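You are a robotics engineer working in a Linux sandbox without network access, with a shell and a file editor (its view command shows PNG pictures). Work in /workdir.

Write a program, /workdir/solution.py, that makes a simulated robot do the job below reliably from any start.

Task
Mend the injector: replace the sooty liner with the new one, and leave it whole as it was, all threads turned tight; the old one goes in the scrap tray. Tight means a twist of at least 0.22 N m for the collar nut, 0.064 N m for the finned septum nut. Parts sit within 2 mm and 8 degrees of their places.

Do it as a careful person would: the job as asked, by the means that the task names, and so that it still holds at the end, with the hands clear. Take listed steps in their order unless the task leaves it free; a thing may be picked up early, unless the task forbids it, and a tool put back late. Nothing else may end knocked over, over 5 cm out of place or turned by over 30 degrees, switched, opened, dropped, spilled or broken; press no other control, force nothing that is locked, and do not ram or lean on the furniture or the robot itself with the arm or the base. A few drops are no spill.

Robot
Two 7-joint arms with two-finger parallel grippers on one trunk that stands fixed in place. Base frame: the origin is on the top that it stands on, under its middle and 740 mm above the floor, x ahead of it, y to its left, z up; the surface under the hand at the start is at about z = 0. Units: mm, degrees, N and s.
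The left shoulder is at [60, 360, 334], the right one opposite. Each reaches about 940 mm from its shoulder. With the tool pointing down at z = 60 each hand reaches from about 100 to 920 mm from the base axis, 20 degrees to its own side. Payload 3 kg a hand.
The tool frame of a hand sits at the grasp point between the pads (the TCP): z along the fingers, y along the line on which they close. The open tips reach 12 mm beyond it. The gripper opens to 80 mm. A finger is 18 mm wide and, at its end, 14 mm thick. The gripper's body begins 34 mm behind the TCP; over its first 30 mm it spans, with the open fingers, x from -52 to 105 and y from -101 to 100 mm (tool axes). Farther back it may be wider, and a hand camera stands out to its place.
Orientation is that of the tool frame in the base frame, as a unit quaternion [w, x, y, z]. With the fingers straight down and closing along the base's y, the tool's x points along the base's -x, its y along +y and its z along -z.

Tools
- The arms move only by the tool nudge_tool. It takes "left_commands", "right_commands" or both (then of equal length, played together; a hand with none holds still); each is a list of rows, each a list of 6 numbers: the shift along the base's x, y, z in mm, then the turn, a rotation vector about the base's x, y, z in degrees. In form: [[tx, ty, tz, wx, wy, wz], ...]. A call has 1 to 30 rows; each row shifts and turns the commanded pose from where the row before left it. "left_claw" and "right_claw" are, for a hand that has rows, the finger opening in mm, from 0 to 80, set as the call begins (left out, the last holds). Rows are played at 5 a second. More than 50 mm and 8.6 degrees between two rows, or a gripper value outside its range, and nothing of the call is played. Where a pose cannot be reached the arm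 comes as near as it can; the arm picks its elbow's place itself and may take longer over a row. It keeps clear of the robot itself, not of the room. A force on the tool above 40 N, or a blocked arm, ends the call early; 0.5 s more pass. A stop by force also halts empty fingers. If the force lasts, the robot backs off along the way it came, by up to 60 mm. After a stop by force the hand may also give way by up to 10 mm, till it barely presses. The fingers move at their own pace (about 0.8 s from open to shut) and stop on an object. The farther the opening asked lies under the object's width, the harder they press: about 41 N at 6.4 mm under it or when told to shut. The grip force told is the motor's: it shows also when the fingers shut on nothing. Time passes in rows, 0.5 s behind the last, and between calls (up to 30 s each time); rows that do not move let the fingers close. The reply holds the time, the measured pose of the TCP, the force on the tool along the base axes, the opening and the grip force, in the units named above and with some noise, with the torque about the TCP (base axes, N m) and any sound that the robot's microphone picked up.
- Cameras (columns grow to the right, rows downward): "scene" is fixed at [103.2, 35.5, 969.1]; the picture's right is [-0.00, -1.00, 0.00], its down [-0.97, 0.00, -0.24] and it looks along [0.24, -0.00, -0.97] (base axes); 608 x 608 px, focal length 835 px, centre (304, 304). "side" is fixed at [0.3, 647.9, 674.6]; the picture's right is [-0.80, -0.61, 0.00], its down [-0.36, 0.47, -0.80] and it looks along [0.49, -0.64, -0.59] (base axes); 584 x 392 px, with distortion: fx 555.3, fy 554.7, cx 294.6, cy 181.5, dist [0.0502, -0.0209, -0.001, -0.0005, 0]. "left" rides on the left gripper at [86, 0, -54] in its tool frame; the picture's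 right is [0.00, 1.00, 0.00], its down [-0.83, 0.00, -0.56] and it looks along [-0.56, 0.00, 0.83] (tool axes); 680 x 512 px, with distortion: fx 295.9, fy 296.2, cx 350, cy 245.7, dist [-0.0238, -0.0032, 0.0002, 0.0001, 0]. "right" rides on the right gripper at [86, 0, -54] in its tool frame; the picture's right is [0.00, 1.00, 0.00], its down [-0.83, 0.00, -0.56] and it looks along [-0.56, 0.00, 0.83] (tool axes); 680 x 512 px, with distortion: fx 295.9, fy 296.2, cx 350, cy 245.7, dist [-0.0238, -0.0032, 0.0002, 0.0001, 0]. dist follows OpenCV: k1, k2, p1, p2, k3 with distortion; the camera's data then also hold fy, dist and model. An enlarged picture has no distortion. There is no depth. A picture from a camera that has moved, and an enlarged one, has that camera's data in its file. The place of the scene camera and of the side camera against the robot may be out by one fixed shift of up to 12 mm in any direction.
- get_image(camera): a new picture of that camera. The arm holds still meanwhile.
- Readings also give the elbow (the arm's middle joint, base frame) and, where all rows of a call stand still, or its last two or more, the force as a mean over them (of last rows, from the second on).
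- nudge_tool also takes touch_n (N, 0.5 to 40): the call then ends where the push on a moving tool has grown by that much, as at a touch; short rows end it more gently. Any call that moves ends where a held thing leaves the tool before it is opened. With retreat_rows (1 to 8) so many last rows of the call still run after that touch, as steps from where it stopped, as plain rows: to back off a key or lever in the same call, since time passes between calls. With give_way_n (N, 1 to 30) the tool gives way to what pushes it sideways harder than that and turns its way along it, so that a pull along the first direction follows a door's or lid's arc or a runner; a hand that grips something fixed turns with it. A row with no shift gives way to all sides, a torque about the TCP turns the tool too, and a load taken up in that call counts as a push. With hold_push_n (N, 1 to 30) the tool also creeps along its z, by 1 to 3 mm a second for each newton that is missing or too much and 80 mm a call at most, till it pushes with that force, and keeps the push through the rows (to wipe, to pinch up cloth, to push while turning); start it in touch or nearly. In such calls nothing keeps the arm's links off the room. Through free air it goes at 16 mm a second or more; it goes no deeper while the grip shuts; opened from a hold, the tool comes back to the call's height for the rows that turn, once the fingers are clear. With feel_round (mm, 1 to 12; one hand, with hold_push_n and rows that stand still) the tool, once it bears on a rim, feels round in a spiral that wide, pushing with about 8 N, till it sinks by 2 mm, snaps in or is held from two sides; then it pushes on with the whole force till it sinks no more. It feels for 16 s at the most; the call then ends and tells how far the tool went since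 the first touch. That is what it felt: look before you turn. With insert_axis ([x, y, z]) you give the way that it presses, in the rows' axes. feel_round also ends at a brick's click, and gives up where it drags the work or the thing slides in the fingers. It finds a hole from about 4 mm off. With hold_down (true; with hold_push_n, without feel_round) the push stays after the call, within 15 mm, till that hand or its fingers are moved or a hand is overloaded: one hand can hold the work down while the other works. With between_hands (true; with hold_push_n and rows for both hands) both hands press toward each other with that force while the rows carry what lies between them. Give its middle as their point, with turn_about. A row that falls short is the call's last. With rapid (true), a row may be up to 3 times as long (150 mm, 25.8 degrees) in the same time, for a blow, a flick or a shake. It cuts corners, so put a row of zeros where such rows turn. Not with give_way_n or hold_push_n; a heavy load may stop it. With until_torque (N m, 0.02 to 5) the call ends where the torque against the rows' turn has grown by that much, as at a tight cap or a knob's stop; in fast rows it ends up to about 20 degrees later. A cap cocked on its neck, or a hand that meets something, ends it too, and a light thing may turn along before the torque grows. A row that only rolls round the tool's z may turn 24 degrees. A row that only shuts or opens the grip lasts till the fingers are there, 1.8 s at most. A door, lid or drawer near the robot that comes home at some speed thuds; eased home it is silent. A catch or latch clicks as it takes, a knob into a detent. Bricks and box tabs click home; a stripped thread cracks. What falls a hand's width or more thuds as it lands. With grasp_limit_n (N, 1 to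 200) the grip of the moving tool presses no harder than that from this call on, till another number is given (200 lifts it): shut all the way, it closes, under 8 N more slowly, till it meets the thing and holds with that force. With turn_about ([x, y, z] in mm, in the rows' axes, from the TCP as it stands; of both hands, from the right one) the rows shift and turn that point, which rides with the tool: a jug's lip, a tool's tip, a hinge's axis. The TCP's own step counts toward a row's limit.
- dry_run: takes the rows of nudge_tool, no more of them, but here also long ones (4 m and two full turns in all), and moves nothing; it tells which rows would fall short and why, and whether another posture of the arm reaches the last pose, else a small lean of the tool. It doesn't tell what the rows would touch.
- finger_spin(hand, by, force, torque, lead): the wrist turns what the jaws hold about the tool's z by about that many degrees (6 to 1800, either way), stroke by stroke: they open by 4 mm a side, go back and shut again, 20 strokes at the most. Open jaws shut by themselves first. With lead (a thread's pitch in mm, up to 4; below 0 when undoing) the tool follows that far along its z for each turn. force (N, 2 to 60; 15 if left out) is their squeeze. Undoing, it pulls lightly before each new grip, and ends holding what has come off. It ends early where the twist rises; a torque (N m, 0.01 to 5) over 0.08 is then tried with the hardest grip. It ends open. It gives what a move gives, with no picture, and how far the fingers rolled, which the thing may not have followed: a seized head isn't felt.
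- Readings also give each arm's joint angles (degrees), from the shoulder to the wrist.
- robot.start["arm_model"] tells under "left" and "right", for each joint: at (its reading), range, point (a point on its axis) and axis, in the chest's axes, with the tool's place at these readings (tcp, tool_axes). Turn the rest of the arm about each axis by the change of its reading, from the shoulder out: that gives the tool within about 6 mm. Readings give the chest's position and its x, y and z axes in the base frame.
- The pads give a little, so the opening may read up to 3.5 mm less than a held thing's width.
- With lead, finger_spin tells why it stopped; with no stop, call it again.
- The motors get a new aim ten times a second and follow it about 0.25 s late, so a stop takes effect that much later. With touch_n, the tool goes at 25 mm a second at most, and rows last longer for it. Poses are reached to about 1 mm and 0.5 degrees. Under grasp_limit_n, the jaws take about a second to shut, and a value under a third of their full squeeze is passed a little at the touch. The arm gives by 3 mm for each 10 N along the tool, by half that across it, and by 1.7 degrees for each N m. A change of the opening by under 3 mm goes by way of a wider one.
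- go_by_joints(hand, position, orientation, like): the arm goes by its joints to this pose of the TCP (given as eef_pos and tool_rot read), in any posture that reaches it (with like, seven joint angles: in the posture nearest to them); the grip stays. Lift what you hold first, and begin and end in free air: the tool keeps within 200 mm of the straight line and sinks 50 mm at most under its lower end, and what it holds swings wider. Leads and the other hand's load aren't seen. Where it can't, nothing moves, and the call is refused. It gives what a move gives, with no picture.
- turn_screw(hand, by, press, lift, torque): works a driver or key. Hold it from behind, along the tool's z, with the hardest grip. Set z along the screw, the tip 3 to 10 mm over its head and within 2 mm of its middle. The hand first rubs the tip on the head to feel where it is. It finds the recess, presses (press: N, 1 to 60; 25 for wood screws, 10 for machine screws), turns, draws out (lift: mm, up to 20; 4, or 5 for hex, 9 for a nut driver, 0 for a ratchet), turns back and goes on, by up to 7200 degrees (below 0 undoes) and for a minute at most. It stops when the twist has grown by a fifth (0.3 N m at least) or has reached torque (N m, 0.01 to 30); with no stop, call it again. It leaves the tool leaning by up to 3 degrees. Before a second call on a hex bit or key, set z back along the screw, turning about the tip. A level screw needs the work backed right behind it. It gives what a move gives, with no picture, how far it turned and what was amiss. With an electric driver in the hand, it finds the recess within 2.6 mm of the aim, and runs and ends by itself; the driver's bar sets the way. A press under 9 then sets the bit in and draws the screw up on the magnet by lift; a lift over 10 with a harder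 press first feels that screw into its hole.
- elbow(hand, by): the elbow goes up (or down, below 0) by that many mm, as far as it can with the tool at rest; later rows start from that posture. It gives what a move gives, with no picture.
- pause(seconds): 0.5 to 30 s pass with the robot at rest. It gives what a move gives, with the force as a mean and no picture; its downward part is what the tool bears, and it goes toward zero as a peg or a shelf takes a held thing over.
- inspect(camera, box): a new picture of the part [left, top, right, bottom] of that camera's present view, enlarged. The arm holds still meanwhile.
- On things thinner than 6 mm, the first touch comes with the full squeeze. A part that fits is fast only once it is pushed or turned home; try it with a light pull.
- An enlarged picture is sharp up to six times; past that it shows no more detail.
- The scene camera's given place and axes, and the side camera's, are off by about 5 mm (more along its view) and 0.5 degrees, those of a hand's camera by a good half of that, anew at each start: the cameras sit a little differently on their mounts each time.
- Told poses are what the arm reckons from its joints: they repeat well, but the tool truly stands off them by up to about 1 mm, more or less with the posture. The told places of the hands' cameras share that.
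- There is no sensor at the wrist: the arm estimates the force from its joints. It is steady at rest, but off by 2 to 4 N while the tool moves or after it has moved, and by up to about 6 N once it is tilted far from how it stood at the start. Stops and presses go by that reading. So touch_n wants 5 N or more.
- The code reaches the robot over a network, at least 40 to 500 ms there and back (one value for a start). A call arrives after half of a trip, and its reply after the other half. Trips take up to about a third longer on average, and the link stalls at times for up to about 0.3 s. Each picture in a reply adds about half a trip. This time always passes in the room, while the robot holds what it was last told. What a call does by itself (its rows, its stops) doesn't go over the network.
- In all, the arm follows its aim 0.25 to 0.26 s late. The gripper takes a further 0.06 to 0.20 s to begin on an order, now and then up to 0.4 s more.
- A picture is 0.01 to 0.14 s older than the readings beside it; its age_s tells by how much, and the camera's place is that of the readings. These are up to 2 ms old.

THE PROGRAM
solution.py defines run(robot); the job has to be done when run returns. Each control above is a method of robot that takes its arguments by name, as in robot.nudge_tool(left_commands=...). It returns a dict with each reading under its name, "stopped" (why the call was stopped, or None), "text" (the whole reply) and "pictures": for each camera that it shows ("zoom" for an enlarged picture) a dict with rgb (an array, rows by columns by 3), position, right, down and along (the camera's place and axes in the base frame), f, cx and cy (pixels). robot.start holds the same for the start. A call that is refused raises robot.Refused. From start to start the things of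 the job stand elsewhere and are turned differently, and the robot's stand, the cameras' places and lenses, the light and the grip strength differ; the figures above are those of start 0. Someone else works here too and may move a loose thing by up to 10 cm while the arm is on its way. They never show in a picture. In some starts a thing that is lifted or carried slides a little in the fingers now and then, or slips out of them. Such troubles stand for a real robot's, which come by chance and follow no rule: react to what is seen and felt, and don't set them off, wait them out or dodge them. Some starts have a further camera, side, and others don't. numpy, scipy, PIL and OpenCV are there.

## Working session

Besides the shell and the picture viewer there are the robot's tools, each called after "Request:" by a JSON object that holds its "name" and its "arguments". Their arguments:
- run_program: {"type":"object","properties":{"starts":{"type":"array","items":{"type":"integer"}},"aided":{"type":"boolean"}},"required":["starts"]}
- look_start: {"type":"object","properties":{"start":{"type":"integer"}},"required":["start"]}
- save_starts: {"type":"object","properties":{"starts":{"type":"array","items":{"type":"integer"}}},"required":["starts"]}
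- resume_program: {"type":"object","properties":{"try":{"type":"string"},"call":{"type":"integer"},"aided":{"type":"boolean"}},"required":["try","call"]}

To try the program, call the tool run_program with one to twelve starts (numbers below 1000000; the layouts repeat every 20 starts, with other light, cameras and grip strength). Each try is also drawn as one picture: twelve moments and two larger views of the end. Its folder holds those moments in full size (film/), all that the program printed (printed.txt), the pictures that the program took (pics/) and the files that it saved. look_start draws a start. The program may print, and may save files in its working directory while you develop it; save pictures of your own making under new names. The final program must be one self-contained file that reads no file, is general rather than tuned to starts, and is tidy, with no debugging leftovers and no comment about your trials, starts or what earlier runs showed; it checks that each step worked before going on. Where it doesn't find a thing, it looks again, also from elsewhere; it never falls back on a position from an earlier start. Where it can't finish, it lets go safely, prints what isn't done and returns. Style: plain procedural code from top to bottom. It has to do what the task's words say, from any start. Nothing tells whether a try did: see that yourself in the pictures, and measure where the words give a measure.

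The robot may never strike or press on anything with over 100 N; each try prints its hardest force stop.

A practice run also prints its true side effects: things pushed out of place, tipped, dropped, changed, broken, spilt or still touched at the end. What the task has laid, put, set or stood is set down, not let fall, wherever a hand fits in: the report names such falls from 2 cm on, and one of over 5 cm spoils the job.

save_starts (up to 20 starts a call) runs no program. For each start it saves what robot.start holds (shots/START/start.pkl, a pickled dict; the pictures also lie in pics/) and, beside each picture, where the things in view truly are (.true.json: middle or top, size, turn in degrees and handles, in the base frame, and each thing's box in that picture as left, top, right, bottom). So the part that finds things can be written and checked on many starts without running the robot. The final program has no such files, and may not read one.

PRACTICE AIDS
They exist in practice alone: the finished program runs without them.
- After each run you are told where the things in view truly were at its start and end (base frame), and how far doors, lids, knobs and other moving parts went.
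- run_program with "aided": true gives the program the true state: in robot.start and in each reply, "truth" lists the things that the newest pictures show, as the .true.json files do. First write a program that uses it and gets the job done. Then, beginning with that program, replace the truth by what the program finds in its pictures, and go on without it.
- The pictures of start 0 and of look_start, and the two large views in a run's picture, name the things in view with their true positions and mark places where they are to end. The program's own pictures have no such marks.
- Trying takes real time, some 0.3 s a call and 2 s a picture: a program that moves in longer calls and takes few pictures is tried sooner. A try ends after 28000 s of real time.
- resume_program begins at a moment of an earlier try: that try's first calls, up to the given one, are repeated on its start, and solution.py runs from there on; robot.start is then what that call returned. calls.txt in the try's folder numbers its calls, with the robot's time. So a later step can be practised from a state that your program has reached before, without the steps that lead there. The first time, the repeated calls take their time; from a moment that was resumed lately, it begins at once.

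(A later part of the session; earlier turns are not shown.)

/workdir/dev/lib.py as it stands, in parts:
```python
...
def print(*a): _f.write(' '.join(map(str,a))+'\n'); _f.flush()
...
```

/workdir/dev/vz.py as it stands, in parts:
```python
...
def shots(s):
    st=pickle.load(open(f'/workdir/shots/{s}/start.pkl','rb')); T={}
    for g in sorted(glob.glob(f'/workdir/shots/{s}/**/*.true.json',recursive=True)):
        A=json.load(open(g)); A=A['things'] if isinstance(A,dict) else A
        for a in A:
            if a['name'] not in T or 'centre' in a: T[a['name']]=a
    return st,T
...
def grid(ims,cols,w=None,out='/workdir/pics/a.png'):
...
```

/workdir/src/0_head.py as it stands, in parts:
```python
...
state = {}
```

```bash
cd /workdir && cat src/4_job.py; cat dev/b.sh dev/trace.py dev/t4.py dev/vz.py
```

```text
# ---------------------------------------------------------------- handling the parts

def take(place, height, yaw, width, force):
    """Come down round a thing and grip it; whether the fingers hold it."""
    opening = min(width + 20, 80)
    travel(place, position()[2], yaw, claw=opening)
    if lower(place, [height + 6, height + 2, height], yaw) is None:
        grip(force)
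        if holding(width):
            return True
    release(opening)
    return False


def lift(height, width):
    """Lift the held thing straight up; whether it is still held."""
    return rise(height, 15) != "slip" and holding(width)


def park(name):
    """Stand the held guard or head on a bare spot of the bench; False if it slipped out on the way."""
    width, top, depth, _ = PARTS[name]
    hover, refused = position()[2], []
    for place, yaw in parking_spots(top - depth):
        if len(refused) > 12:
            break
        if any(np.linalg.norm(place - other) < 40 for other in refused):
            continue
        refused.append(place)
        if not in_reach([(np.append(place, height), pointing(yaw)) for height in (hover, top - depth)]):
            continue
        if not travel(place + 30 * direction(yaw), hover, yaw):
            return False
        offsets = square(width / 2 + 12, 2)
        below = coloured(tints_at(look(), level(offsets + place, 0)), "mat")
        if np.mean(below[np.linalg.norm(offsets, axis=-1) < width / 2 + 12]) < 0.95:
            continue
        if not travel(place, hover, yaw) or move(place, top - depth + 45, pointing(yaw), pace=20) == "slip":
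            return False
        if lower(place, [top - depth - 6], yaw) == "slip" or not holding(width):
            return False
        release(min(width + 25, 80))
        state["parked"][name] = (position()[:2], yaw)
        rise(top + 60)
        return True
    raise RuntimeError("no free spot for the " + name)


def find_parked(name):
    """The axis of the guard or the head where it stands on the bench."""
    near, yaw = state["parked"][name]
    top = PARTS[name][1]
    travel(near + 20 * direction(yaw), 165, yaw, claw=80)
    for offset in (0, 110, -70):
        if offset:
            roll(offset - wrap(heading() - yaw))
        view = look()
        if name == "guard":
            place = find_opening(view, "guard", near, top, 130)
        else:
            place = find_patch(view, coloured(view["tint"], "green"), near, top - 5, 130, (350, 1500))
        if place is not None:
            travel(place + 20 * direction(yaw), top + 65, yaw)
            place = pinpoint("guard" if name == "guard" else "nut", place, top)
        if place is not None:
            state["parked"][name] = (place, yaw)
            return place
    raise RuntimeError("can't find the " + name + " standing on the bench")


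def fetch(name, hover):
    """Pick the guard or the head up from the bench; whether it is held."""
    width, top, depth, force = PARTS[name]
    place = find_parked(name)
    return take(place, top - depth, state["parked"][name][1], width, force) and lift(hover, width)


def enter(place, yaw, entry, depth):
    """Lower the held part past the height where it meets its mate, pecking round if it lands on the rim."""
    pecks = [(0, 0)] + [(radius, angle) for radius in (1.1, 2.2) for angle in (0, 180, 90, 270, 45, 225, 135, 315)]
    for radius, angle in pecks:
        heights = [entry + 7, entry + 3, entry - depth] if radius == 0 else [position()[2] - 1, entry - depth]
        outcome = lower(place + radius * direction(yaw + angle), heights, yaw)
        if outcome != "touch":
            return outcome is None
        if rise(position()[2] + 4) == "slip":
            return False
    return False


def press_down(height, force):
    """Push straight down until the force is felt, at most to the height; whether it was felt."""
    return play(split(np.array([0, 0, height - position()[2], 0, 0, 0]), 4), touch_n=force) == "touch"


def find_nut(hover=NUT_TOP + 60):
    """The injector's axis, from the hole in the septum nut; None if the nut isn't up there."""
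    middle = visit("injector", hover, ahead=45 if hover > 200 else 30)
    return None if middle is None else pinpoint("nut", middle, NUT_TOP)


def feel_nut(axis, yaw):
    """Lower the open hand over the head until its palm rests on the septum nut; the hand's height there."""
    travel(axis, NUT_TOP + 22, yaw, claw=48)
    if lower(axis, [NUT_TOP - 18, NUT_TOP - 25, NUT_TOP - 39], yaw) != "touch" or position()[2] > NUT_TOP - 25:
        raise RuntimeError("the head isn't where it should be")
    return position()[2]


def stroke(yaw, begin, end, force, push=0.0):
    """Grip the collar nut at one heading, counted from yaw, and turn it to another; returns the twist that was held."""
    roll(begin - 45 - wrap(heading() - yaw - 45))
    grip(force)
    if not holding(33):
        release(48)
        raise RuntimeError("the fingers miss the collar nut")
    roll(end - begin, [[0, 0, -push, 0, 0, 0]] if push else [])
    loaded = reading("ft_torque")[2]
    release(42)
    twist = abs(loaded - reading("ft_torque")[2])
    if push:
        play([[0, 0, push, 0, 0, 0]])
    return twist


def leave_collar(yaw):
    roll(-45 - wrap(heading() - yaw - 45))
    rise(NUT_TOP + 25)


# ---------------------------------------------------------------- the steps of the job

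def get_ready():
    survey(PLATES)
    state["first seen"] = [place for place, _ in state["plates"].values()]
    afar = state["plates"]["injector"][0]
    rest("left")
    rise(max(position()[2], 340), 45)
    axis = find_nut(NUT_TOP + 85)
    if axis is None:
        raise RuntimeError("can't find the septum nut")
    calibrate(axis, NUT_TOP)
    if np.linalg.norm(axis - afar) < 35:
        state["map shift"] = axis - afar
        for name in ("stand", "tray"):
            place, angle = state["plates"][name]
            state["plates"][name] = (place + axis - afar, angle)


def take_guard_off():
    width, _, depth, force = PARTS["guard"]
    for _ in range(TRIES):
        axis = find_nut()
        if axis is None:
            continue
        if not guard_shows(look(), axis):
            state["parked"]["guard"] = (position()[:2], bearing(axis))
            find_parked("guard")
            return
        state["guard yaw"] = bearing(axis) - state["plates"]["injector"][1]
        if take(axis, GUARD_TOP - depth, bearing(axis), width, force) and lift(NUT_TOP + 85, width) and park("guard"):
            return
        release(80)
    raise RuntimeError("the guard doesn't come off")


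def take_head_off():
    width, _, depth, force = PARTS["head"]
    strokes = 6
    for _ in range(TRIES + 1):
        axis = find_nut()
        if axis is None:
            raise RuntimeError("can't find the head on the injector")
        yaw = bearing(axis)
        if strokes:
            state.setdefault("seated height", feel_nut(axis, yaw))
            rise(position()[2] + 1.6)
            stroke(yaw, -70, -30, 45)
            for _ in range(strokes):
                stroke(yaw, -70, 160, 16)
            leave_collar(yaw)
            strokes = 0
            continue
        state["head yaw"] = (yaw, state["plates"]["injector"][1])
        if take(axis, NUT_TOP - depth, yaw, width, force):
            if play([[0, 0, 2, 0, 0, 0]] * 4, touch_n=7) == "touch":
                strokes = 3
            elif lift(NUT_TOP + 50, width) and park("head"):
                return
        release(60)
    raise RuntimeError("the head doesn't come off")


def laying_moves(tray, angle):
    """Poses that set the held liner's end on the tray's floor and let it swing down between the fingers."""
    reach, heights, options = LINER_LENGTH - 1, skyline(), []
    first = bearing(tray) + wrap(angle - bearing(tray), 180)
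    for yaw in (first, first - 180, first + 180):
        for first_tilt, last_tilt in ((30, 5), (30, 30)):
            if -115 < yaw - bearing(tray) < 175:
                end = np.append(tray - 36 * direction(yaw), TRAY_FLOOR + 2)
                poses = [(end + reach * np.append(np.sin(lean) * direction(yaw), np.cos(lean)), pointing(yaw, tilt))
                         for lean, tilt in zip(np.radians(np.linspace(first_tilt, 70, 9)), np.linspace(first_tilt, last_tilt, 9))]
                options.append((min(headroom(pose, heights) for pose in poses), poses))
    for room, poses in sorted(options, key=lambda option: -min(option[0], 10)):
        poses = [(poses[0][0] + [0, 0, 110], poses[0][1]), (poses[0][0] + [0, 0, 16], poses[0][1])] + poses
        if in_reach(poses):
            return poses
    raise RuntimeError("the hand can't reach into the tray")


def lay_in_tray():
    """Lay the held liner down in the tray; False if it slipped out before."""
    tray = state["plates"]["tray"][0]
    outward = max(330 - np.linalg.norm(tray - SHOULDERS[state["hand"]]), 30)
    if visit("tray", position()[2], ahead=min(outward, 110)) is None:
        return False
    poses = laying_moves(*state["plates"]["tray"])
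    for point, rotation in poses[:2]:
        if move(point[:2], point[2], rotation, pace=25) == "slip":
            return False
    play([row for step in steps_through(poses[2:]) for row in split(step, 5)], grasp_limit_n=4, touch_n=15)
    release(18)
    rise(position()[2] + 110)
    return True


def in_tray():
    tray, angle = state["plates"]["tray"]
    offsets = square(80, 1)
    floor = (abs(offsets @ direction(angle)) < 60) & (abs(offsets @ direction(angle + 90)) < 45)
    tints = tints_at(look(), level(offsets + tray, TRAY_FLOOR + 3))
    return np.sum(sooty(tints) & floor) > 150


def scrap_old_liner():
    for _ in range(TRIES):
        middle = visit("injector", NUT_TOP + 35)
        view = look(np.append(middle, LINER_TOP - 7))
        axis = find_patch(view, sooty(view["tint"]), middle, LINER_TOP - 7, 15, (25, 200))
        if axis is None:
            raise RuntimeError("can't find the sooty liner")
        if take(axis, LINER_TOP - 1, bearing(axis), LINER_WIDTH, 14) and lift(NECK_TOP + 105, LINER_WIDTH) and lay_in_tray():
            if not in_tray():
                raise RuntimeError("the sooty liner doesn't show in the tray")
            return
        release(30)
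    raise RuntimeError("the sooty liner doesn't come out")


def fetch_new_liner():
    """Draw the new liner out of its stand; whether it is held."""
    hover = STAND_LINER_TOP + 45
    stand, injector = state["plates"]["stand"][0], state["plates"]["injector"][0]
    travel(injector + 0.4 * (stand - injector), NUT_TOP + 25, bearing(stand), claw=26)
    for yaw in bearing(stand) + np.array([0, 25, 50, -25, 75, -50]):
        if in_reach([(np.append(stand, height), pointing(yaw)) for height in (hover, STAND_LINER_TOP - 3)]):
            break
    move(stand, hover, pointing(yaw))
    axis = pinpoint("band", visit("stand", hover, yaw, ahead=0), STAND_LINER_TOP, 20)
    if axis is None:
        raise RuntimeError("can't find the new liner in its stand")
    if not (take(axis, STAND_LINER_TOP - 1, yaw, LINER_WIDTH, 16) and lift(hover + 5, LINER_WIDTH)):
        return False
    return move((axis + injector) / 2, NECK_TOP + 105, pointing(bearing(injector)), pace=20) != "slip"


def liner_in_hand():
    """Where the held liner's end hangs in the tool's frame, or None if that can't be seen from here."""
    view = look(position() + attitude().apply([0, 0, 35]), 48)
    tip = hanging_tip(view)
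    red, blue = view["tint"][..., 0], view["tint"][..., 1]
    rows, columns = np.nonzero(ndimage.binary_opening((blue - red > 0.8) & (red < 0), iterations=3))
    middle = abs(columns - to_pixels(view, position())[0]) < 40
    if tip is None or middle.sum() < 200:
        return None
    eye = attitude().inv().apply(view["position"] - position())
    band = np.append(to_plane(view, np.array([columns[middle].mean(), rows[middle].mean()]), 0), 0)
    band = attitude().inv().apply(band - position())
    band_slope, tip_slope = (band[2] - eye[2]) / (eye[0] - band[0]), (tip[1] - eye[2]) / eye[0]
    band_z = eye[2] + band_slope * (eye[0] - np.pi / 8 * LINER_WIDTH)
    tip_x = (tip[1] - band_z - (LINER_LENGTH - BAND_DEPTH)) / tip_slope
    state["liner"] = (tip, band_z)
    return np.array([tip_x, tip[0], band_z + LINER_LENGTH - BAND_DEPTH])


def put_liner_in():
    """Lower the held liner into the injector's bore and let it go there."""
    middle = visit("injector", NECK_TOP + 105)
    if middle is None:
        return
    tip = None
    for yaw in bearing(middle) + np.array([0, -40, 40, -80, 80]):
        if yaw != bearing(middle) and not travel(middle + 30 * direction(yaw), NECK_TOP + 105, yaw):
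            return
        tip = liner_in_hand()
        if tip is not None:
            break
    if tip is None:
        tip = np.array([0, 0, LINER_LENGTH - 1])
    axis = pinpoint("bore", middle, NECK_TOP)
    if not holding(LINER_WIDTH):
        return
    if axis is None:
        raise RuntimeError("can't find the injector's bore")
    place = axis - pointing(yaw).apply(tip)[:2]
    if travel(place, position()[2], yaw) and enter(place, yaw, NECK_TOP + tip[2], 8):
        lower(axis, [LINER_TOP - LINER_LENGTH + tip[2] - 4], yaw, 7)
    elif holding(LINER_WIDTH):
        raise RuntimeError("the new liner doesn't go into the bore")


def fit_new_liner():
    for _ in range(TRIES):
        if fetch_new_liner():
            put_liner_in()
        release(24)
        middle = visit("injector", NUT_TOP + 35)
        if find_band(look(np.append(middle, LINER_TOP)), middle, LINER_TOP, 8) is not None:
            return
    raise RuntimeError("the new liner isn't in the injector")


def put_head_on():
    """Lower the held head over the liner onto the neck and let it go there."""
    depth = PARTS["head"][2]
    middle = visit("injector", NUT_TOP + 50)
    axis = None if middle is None else pinpoint("band", middle, LINER_TOP)
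    if not holding(PARTS["head"][0]):
        return
    if axis is None:
        raise RuntimeError("can't find the liner in the injector")
    yaw, plate_angle = state["head yaw"]
    turned = wrap(state["plates"]["injector"][1] - plate_angle, 180)
    yaw += turned if abs(turned) > 2 else 0
    if travel(axis, position()[2], yaw) and enter(axis, yaw, NUT_TOP - depth + 20, 13):
        press_down(NUT_TOP - depth - 4, 7)
    elif holding(PARTS["head"][0]):
        raise RuntimeError("the head doesn't go onto the neck")


def fit_head():
    for _ in range(TRIES):
        if fetch("head", NUT_TOP + 50):
            put_head_on()
        release(55)
        axis = find_nut()
        if axis is not None:
            break
    else:
        raise RuntimeError("the head isn't on the injector")
    del state["parked"]["head"]
    yaw = bearing(axis)
    for _ in range(TRIES):
        if feel_nut(axis, yaw) < state["seated height"] + 1.5:
            return
        rise(NUT_TOP - 1)
        roll(60)
        grip(9)
        roll(-130, [[0, 0, -2, 0, 0, 0]])
        release(48)
        leave_collar(yaw)
    raise RuntimeError("the head's keys don't find their slots")


def tighten_collar():
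    yaw = heading()
    rise(state["seated height"] + 2.6)
    for strokes in (6, 2, 2, 2):
        for _ in range(strokes):
            stroke(yaw, 160, -70, 12, push=1.0)
        if stroke(yaw, 20, -10, 34) > 0.26:
            roll(wrap(yaw - heading()))
            return
    leave_collar(yaw)
    raise RuntimeError("the collar nut doesn't get tight")


def tighten_septum_nut():
    width, _, depth, _ = PARTS["head"]
    rise(NUT_TOP - depth)
    roll(30)
    grip(9)
    if not holding(width):
        raise RuntimeError("the fingers miss the septum nut")
    roll(-60)
    release(48)
    rise(NUT_TOP + 25)


def put_guard_on():
    """Lower the held guard over the head, push it home and let it go."""
    width, top, depth, _ = PARTS["guard"]
    axis = find_nut(NUT_TOP + 85)
    if not holding(width):
        return
    if axis is None:
        raise RuntimeError("can't find the septum nut")
    yaw = bearing(axis) + wrap(state["guard yaw"] + state["plates"]["injector"][1] - bearing(axis), 180)
    if travel(axis, position()[2], yaw) and enter(axis, yaw, NUT_TOP + top - depth, 10):
        press_down(GUARD_TOP - depth - 6, 14)
    elif holding(width):
        raise RuntimeError("the guard doesn't go over the head")


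def fit_guard():
    for _ in range(TRIES):
        if fetch("guard", NUT_TOP + 85):
            put_guard_on()
        release(80)
        axis = find_nut()
        if axis is not None and guard_shows(look(), axis):
            break
    else:
        raise RuntimeError("the guard isn't on the injector")
    del state["parked"]["guard"]
    yaw = bearing(axis)
    travel(axis, NUT_TOP + 22, yaw, claw=38)
    lower(axis, [GUARD_TOP + FINGERTIP - 8], yaw, 16)
    if abs(position()[2] - FINGERTIP - GUARD_TOP) > 2:
        raise RuntimeError("the guard doesn't snap home")


def let_go():
    """Set down whatever the hand holds, gently and where it is, and open the hand."""
    if reading("gripper_force") > 1.5 and reading("opening") > 2:
        press_down(FINGERTIP + 5, 6)
    release(min(reading("opening") + 15, 80))


def run(robot):
    state.clear()
    state.update({"robot": robot, "reading": robot.start, "mounts": {}, "mount errors": {}, "mats": {}, "plates": {},
                  "parked": {}, "map shift": np.zeros(2), "bare": np.zeros(square(MAP_HALF, MAP_STEP).shape[:2], bool)})
    for hand in ("left", "right"):
        state["hand"], picture = hand, robot.start["pictures"][hand]
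        into_tool = attitude().inv()
        state["mounts"][hand] = (into_tool.apply(np.array(picture["position"]) - position()),
                                 into_tool.apply([picture["right"], picture["down"], picture["along"]]))
    steps = [("find the things", get_ready), ("take the guard off", take_guard_off), ("take the head off", take_head_off),
             ("scrap the sooty liner", scrap_old_liner), ("fit the new liner", fit_new_liner), ("fit the head", fit_head),
             ("tighten the collar nut", tighten_collar), ("tighten the septum nut", tighten_septum_nut),
             ("fit the guard", fit_guard)]
    try:
        while steps:
            steps[0][1]()
            steps.pop(0)
    except (RuntimeError, robot.Refused) as trouble:
        print("Stopped: %s. Not done: %s." % (trouble, ", ".join(name for name, _ in steps)))
        let_go()
    else:
        print("The injector is mended.")
    rise(260)
#!/bin/sh
# b.sh [extra files]: traced build;  b.sh final: the plain program
cd /workdir
if [ "$1" = final ]; then cat src/*.py > solution.py; else cat src/*.py "$@" dev/trace.py > solution.py; fi
python3 -m py_compile solution.py && python3 -m pyflakes solution.py 2>/dev/null | head


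# ================= development trace (not part of the program)
import pickle as _pk, time as _tm, traceback as _tb
_f=open('log.txt','w'); _P=[]; _N=[0]; _D=[0]
def _w(*a): _f.write(' '*_D[0]+' '.join(map(str,a))+'\n'); _f.flush()
def _s(x):
    if isinstance(x,dict): return 'view' if 'tint' in x else '{..}'
    if isinstance(x,np.ndarray): return str(np.round(x,2).tolist()) if x.size<7 else 'arr'
    if isinstance(x,(tuple,list)): return '('+','.join(_s(y) for y in x[:4])+')'
    if isinstance(x,(float,np.floating)): return '%.2f'%x
    if isinstance(x,Rotation): return 'R'
    return str(x)
_call=call
def call(control,**kw):
    r=_call(control,**kw); _N[0]+=1; h=state['hand']
    if control=='inspect':
        p=r['pictures']['zoom']; q={k:v for k,v in p.items() if k!='rgb'}; q['png']=cv2.imencode('.png',p['rgb'][:,:,::-1])[1]
        _P.append(dict(n=_N[0],camera=kw['camera'],pic=q,reading={k:v for k,v in state['reading'].items() if k.startswith(h)},truth=r.get('truth'),hand=h,mats=dict(state['mats']),err=dict(state['mount errors'])))
        _w('#%d pic%d %s %s'%(_N[0],len(_P)-1,kw['camera'],kw['box']))
    elif control=='dry_run': _w('#%d dry'%_N[0],r['text'][:150])
    else:
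        ex=[l for l in r['text'].split('\n') if not l.startswith(('t:','left_','right_','chest','head pan')) and 'joints allow' not in l and 'stops so far' not in l and l!=r['stopped']]
        rows=np.array(kw.get(h+'_commands',[[0]*6]))
        o={k.replace(h+'_',''):(round(v,1) if isinstance(v,float) else v) for k,v in kw.items() if 'commands' not in k}
        _w('#%d t=%s %s %s%s -> p=%s y=%.1f j=%s F=%s Tz=%s o=%s g=%s %s %s'%(_N[0],r.get('t'),h[0],np.round(rows.sum(0)[[0,1,2,5]],1).tolist(),o or '',reading('eef_pos'),heading(),np.round(reading('joint angles')).astype(int).tolist(),reading('wrist_force'),reading('ft_torque')[2],reading('opening'),reading('gripper_force'),('STOP:'+r['stopped'][11:90]) if r['stopped'] else '',ex or ''))
    return r
def _wrap(name):
    fn=globals()[name]
    def g(*a,**k):
        big=name not in _SMALL
        if big: _w('>',name,*[_s(x) for x in a]); _D[0]+=1
        try: r=fn(*a,**k)
        except Exception as e:
            if big: _D[0]-=1
            _w('!',name,repr(e)); raise
        if big: _D[0]-=1
        if r is not None or not big: _w('<',name,*([] if big else [_s(x) for x in a]),'=',_s(r))
        if name=='calibrate': _w('CAL',_s(state['mount errors'][state['hand']]))
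        if name=='liner_in_hand': _w('LINER',_s(state.get('liner')))
        return r
    globals()[name]=g
_SMALL='find_plate find_opening find_band find_patch guard_shows hanging_tip'.split()
for _n in _SMALL+'get_ready calibrate survey take_guard_off take_head_off scrap_old_liner fit_new_liner fit_head tighten_collar tighten_septum_nut fit_guard take park fetch enter feel_nut stroke lay_in_tray in_tray liner_in_hand fetch_new_liner put_liner_in put_head_on put_guard_on let_go'.split()+globals().get('_MORE',[]):
    if _n in globals(): _wrap(_n)
_run=run
def run(robot):
    try: _run(robot)
    except Exception: _w(_tb.format_exc()); print(_tb.format_exc()[-600:])
    finally: _pk.dump(_P,open('log.pkl','wb'))
import sys,time; sys.path.insert(0,'/workdir/dev')
from vz import *
exec(''.join(open(f).read() for f in sorted(glob.glob('/workdir/src/*.py'))))
ims=[]
for s in range(20):
    st,T=shots(s); v=make_view(st['pictures']['scene']); v['tint']-=mat_tint(v)
    state.update({'hand':'right','parked':{},'map shift':np.zeros(2),'plates':{n:find_plate(v,n,MAP_MIDDLE,450) for n in PLATES}})
    state['bare']=coloured(tints_at(v,level(square(MAP_HALF,MAP_STEP)+MAP_MIDDLE,0)),'mat'); state['first seen']=[p for p,_ in state['plates'].values()]
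    im=np.dstack([skyline()*.9]*3).astype(np.uint8).copy(); im[~state['bare']&~furniture()]=(0,0,160)
    out=[]
    for n in PARTS:
        sp=list(parking_spots(PARTS[n][1]-PARTS[n][2])); out.append((len(sp),)+(sp[0] if sp else ()))
        for p,y in sp: c=((p-MAP_MIDDLE+MAP_HALF)/5).astype(int); im[c[1],c[0]]=(0,255,0) if n=='guard' else (255,255,0)
        state['parked'][n]=sp[0]; c=((sp[0][0]-MAP_MIDDLE+MAP_HALF)/5).astype(int); cv2.circle(im,tuple(map(int,c)),PARTS[n][0]//10,(255,0,0),-1)
    print(s,[(o[0],o[1].tolist(),round(o[2])) for o in out]); ims.append(cv2.resize(im[::-1,::-1].transpose(1,0,2),None,fx=2,fy=2,interpolation=cv2.INTER_NEAREST))
grid(ims,5,362)
import pickle,json,glob,numpy as np,cv2
def shots(s):
    st=pickle.load(open(f'/workdir/shots/{s}/start.pkl','rb')); T={}
    for g in sorted(glob.glob(f'/workdir/shots/{s}/**/*.true.json',recursive=True)):
        A=json.load(open(g)); A=A['things'] if isinstance(A,dict) else A
        for a in A:
            if a['name'] not in T or 'centre' in a: T[a['name']]=a
    return st,T
def xy(T,n): t=T[n]; return np.array(t.get('centre',t.get('top')),float)[:2]
def logs(d):
    L=pickle.load(open(d+'/log.pkl','rb'))
    for e in L: e['pic']['rgb']=cv2.imdecode(e['pic']['png'],1)[:,:,::-1].copy()
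    return L
def grid(ims,cols,w=None,out='/workdir/pics/a.png'):
    w=w or ims[0].shape[1]; h=int(w*ims[0].shape[0]/ims[0].shape[1]); o=[]
    for m in ims:
        m=np.clip(m,0,255).astype(np.uint8)
        if m.ndim==2: m=np.dstack([m]*3)
        o.append(cv2.resize(m,(w,h),interpolation=cv2.INTER_AREA))
    while len(o)%cols: o.append(o[0]*0)
    cv2.imwrite(out,np.vstack([np.hstack(o[i:i+cols]) for i in range(0,len(o),cols)])[:,:,::-1])
```

```bash
cd /workdir && python3 - <<'E'
import re
s=open('dev/t4.py').read()
s=s.replace("        state['parked'][n]=sp[0]; c=","        if not sp: continue\n        state['parked'][n]=sp[0]; c=")
s=s.replace("print(s,[(o[0],o[1].tolist(),round(o[2])) for o in out])","print(s,[(o[0],o[1].tolist(),round(o[2])) if o[0] else None for o in out])")
open('dev/t4.py','w').write(s)
E
time python3 dev/t4.py
```

```text
0 [(163, [270.0, 165.0], 8), (104, [270.0, 45.0], 63)]
1 [(93, [375.0, 90.0], 25), (28, [120.0, 120.0], 53)]
2 [(45, [150.0, 120.0], 19), (34, [390.0, -45.0], 14)]
3 [(51, [180.0, 90.0], 15), (13, [180.0, -15.0], 71)]
4 [(81, [210.0, 0.0], 97), (39, [390.0, -150.0], 2)]
5 [(132, [225.0, 15.0], 36), (56, [210.0, 165.0], 14)]
6 [(2, [315.0, -180.0], 35), None]
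7 [(91, [195.0, 120.0], 74), (55, [210.0, 15.0], 98)]
8 [(140, [420.0, 135.0], 24), (115, [150.0, 120.0], 19)]
9 [(60, [180.0, 135.0], 76), (39, [195.0, 15.0], 130)]
10 [(65, [180.0, 135.0], 16), (57, [210.0, -15.0], 7)]
11 [(82, [360.0, 210.0], 32), (4, [360.0, -165.0], 3)]
12 [(52, [195.0, 0.0], 9), None]
13 [(10, [315.0, -135.0], 11), None]
14 [(44, [315.0, -30.0], 82), (13, [210.0, -90.0], 61)]
15 [(27, [225.0, 15.0], 6), (6, [390.0, 210.0], 120)]
16 [None, None]
17 [(101, [210.0, 135.0], 13), (67, [210.0, 0.0], 127)]
18 [(139, [345.0, 75.0], 87), (29, [195.0, -60.0], 66)]
19 [(145, [240.0, 60.0], 37), (42, [435.0, -105.0], 4)]
real	0m30.237s
user	0m30.219s
sys	0m0.172s
```

View /workdir/pics/a.png

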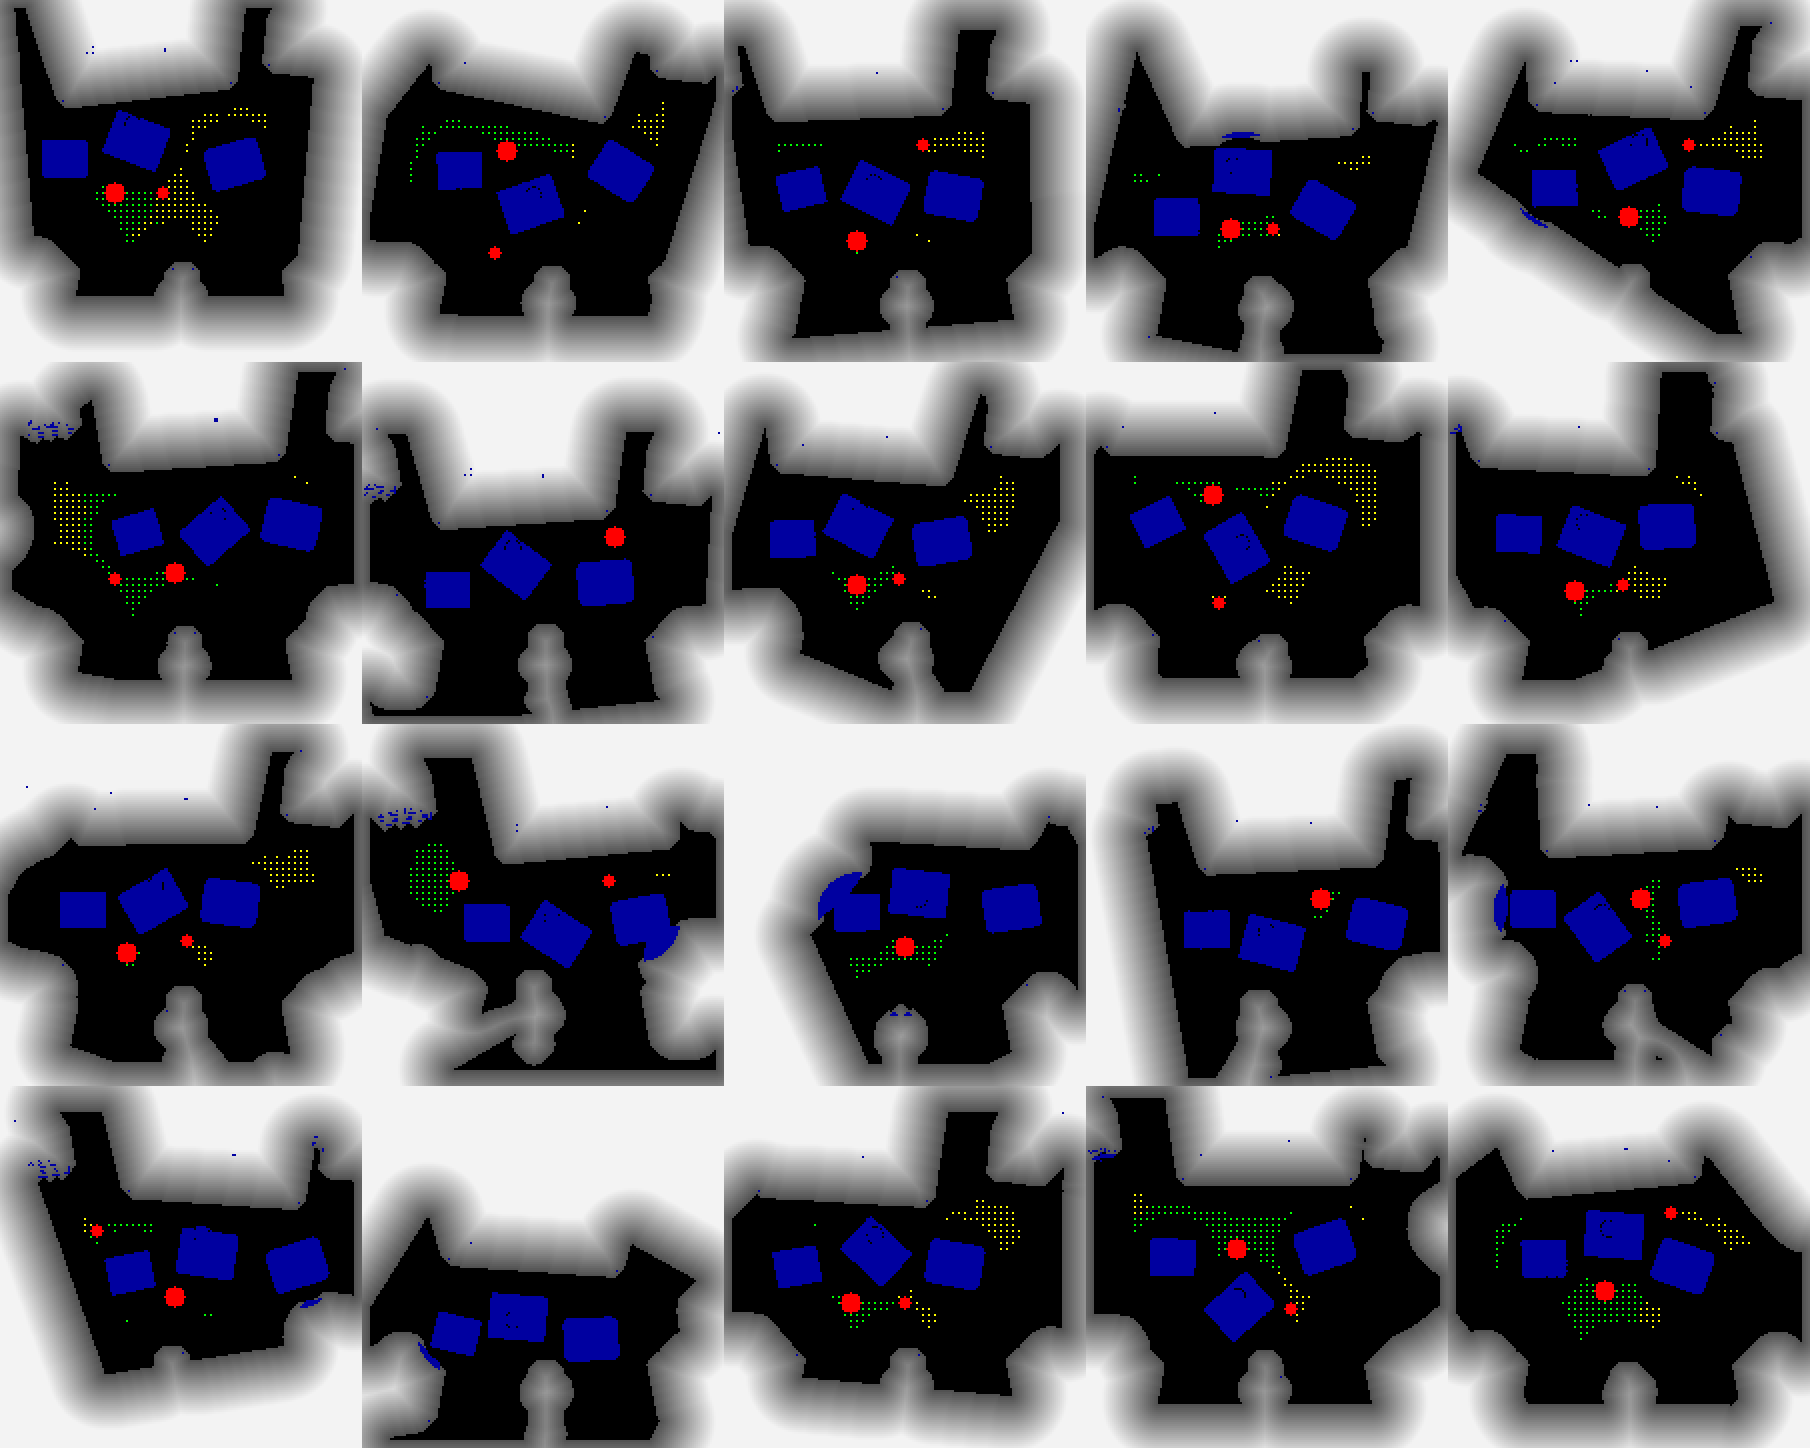

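```bash
cd /workdir && python3 - <<'E'
import sys; sys.path.insert(0,'dev')
from vz import *
grid([shots(s)[0]['pictures']['scene']['rgb'] for s in (6,12,13,16,11,1)],3,600)
st,T=shots(16)
for k,v in T.items(): print(k,{a:b for a,b in v.items() if a not in('name','box')})
E
```

```text
injector base {'centre': [181.0, 70.0, 42.0], 'size': [140.0, 110.0, 84.0], 'yaw': -95.0, 'tilt': 0, 'foot_top_z': [0.0, 84.0]}
liner {'centre': [148.0, 222.0, 47.0], 'size': [10.0, 10.0, 78.0], 'yaw': -103.0, 'tilt': 0, 'foot_top_z': [8.0, 87.0]}
collar nut {'centre': [181.0, 70.0, 83.0], 'size': [34.0, 34.0, 18.0], 'yaw': -95.0, 'tilt': 0, 'foot_top_z': [74.0, 92.0]}
finned septum nut {'centre': [181.0, 70.0, 123.0], 'size': [30.0, 30.0, 17.0], 'yaw': -95.0, 'tilt': 0, 'foot_top_z': [114.0, 131.0]}
heat guard {'centre': [181.0, 70.0, 77.0], 'size': [51.0, 50.0, 74.0], 'yaw': -95.0, 'tilt': 0, 'foot_top_z': [40.0, 114.0]}
scrap tray {'top': [127.0, -110.0, 4.0], 'size': [120.0, 90.0], 'yaw': -88.0}
green wipes box {'centre': [430.0, 435.0, 40.0], 'size': [120.0, 115.0, 80.0], 'yaw': -82.0, 'tilt': 0, 'foot_top_z': [0.0, 80.0]}
injector leaflet {'centre': [405.0, 26.0, 133.0], 'size': [420.0, 193.0, 265.0], 'yaw': -94.0, 'tilt': 0, 'foot_top_z': [0.0, 265.0]}
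```

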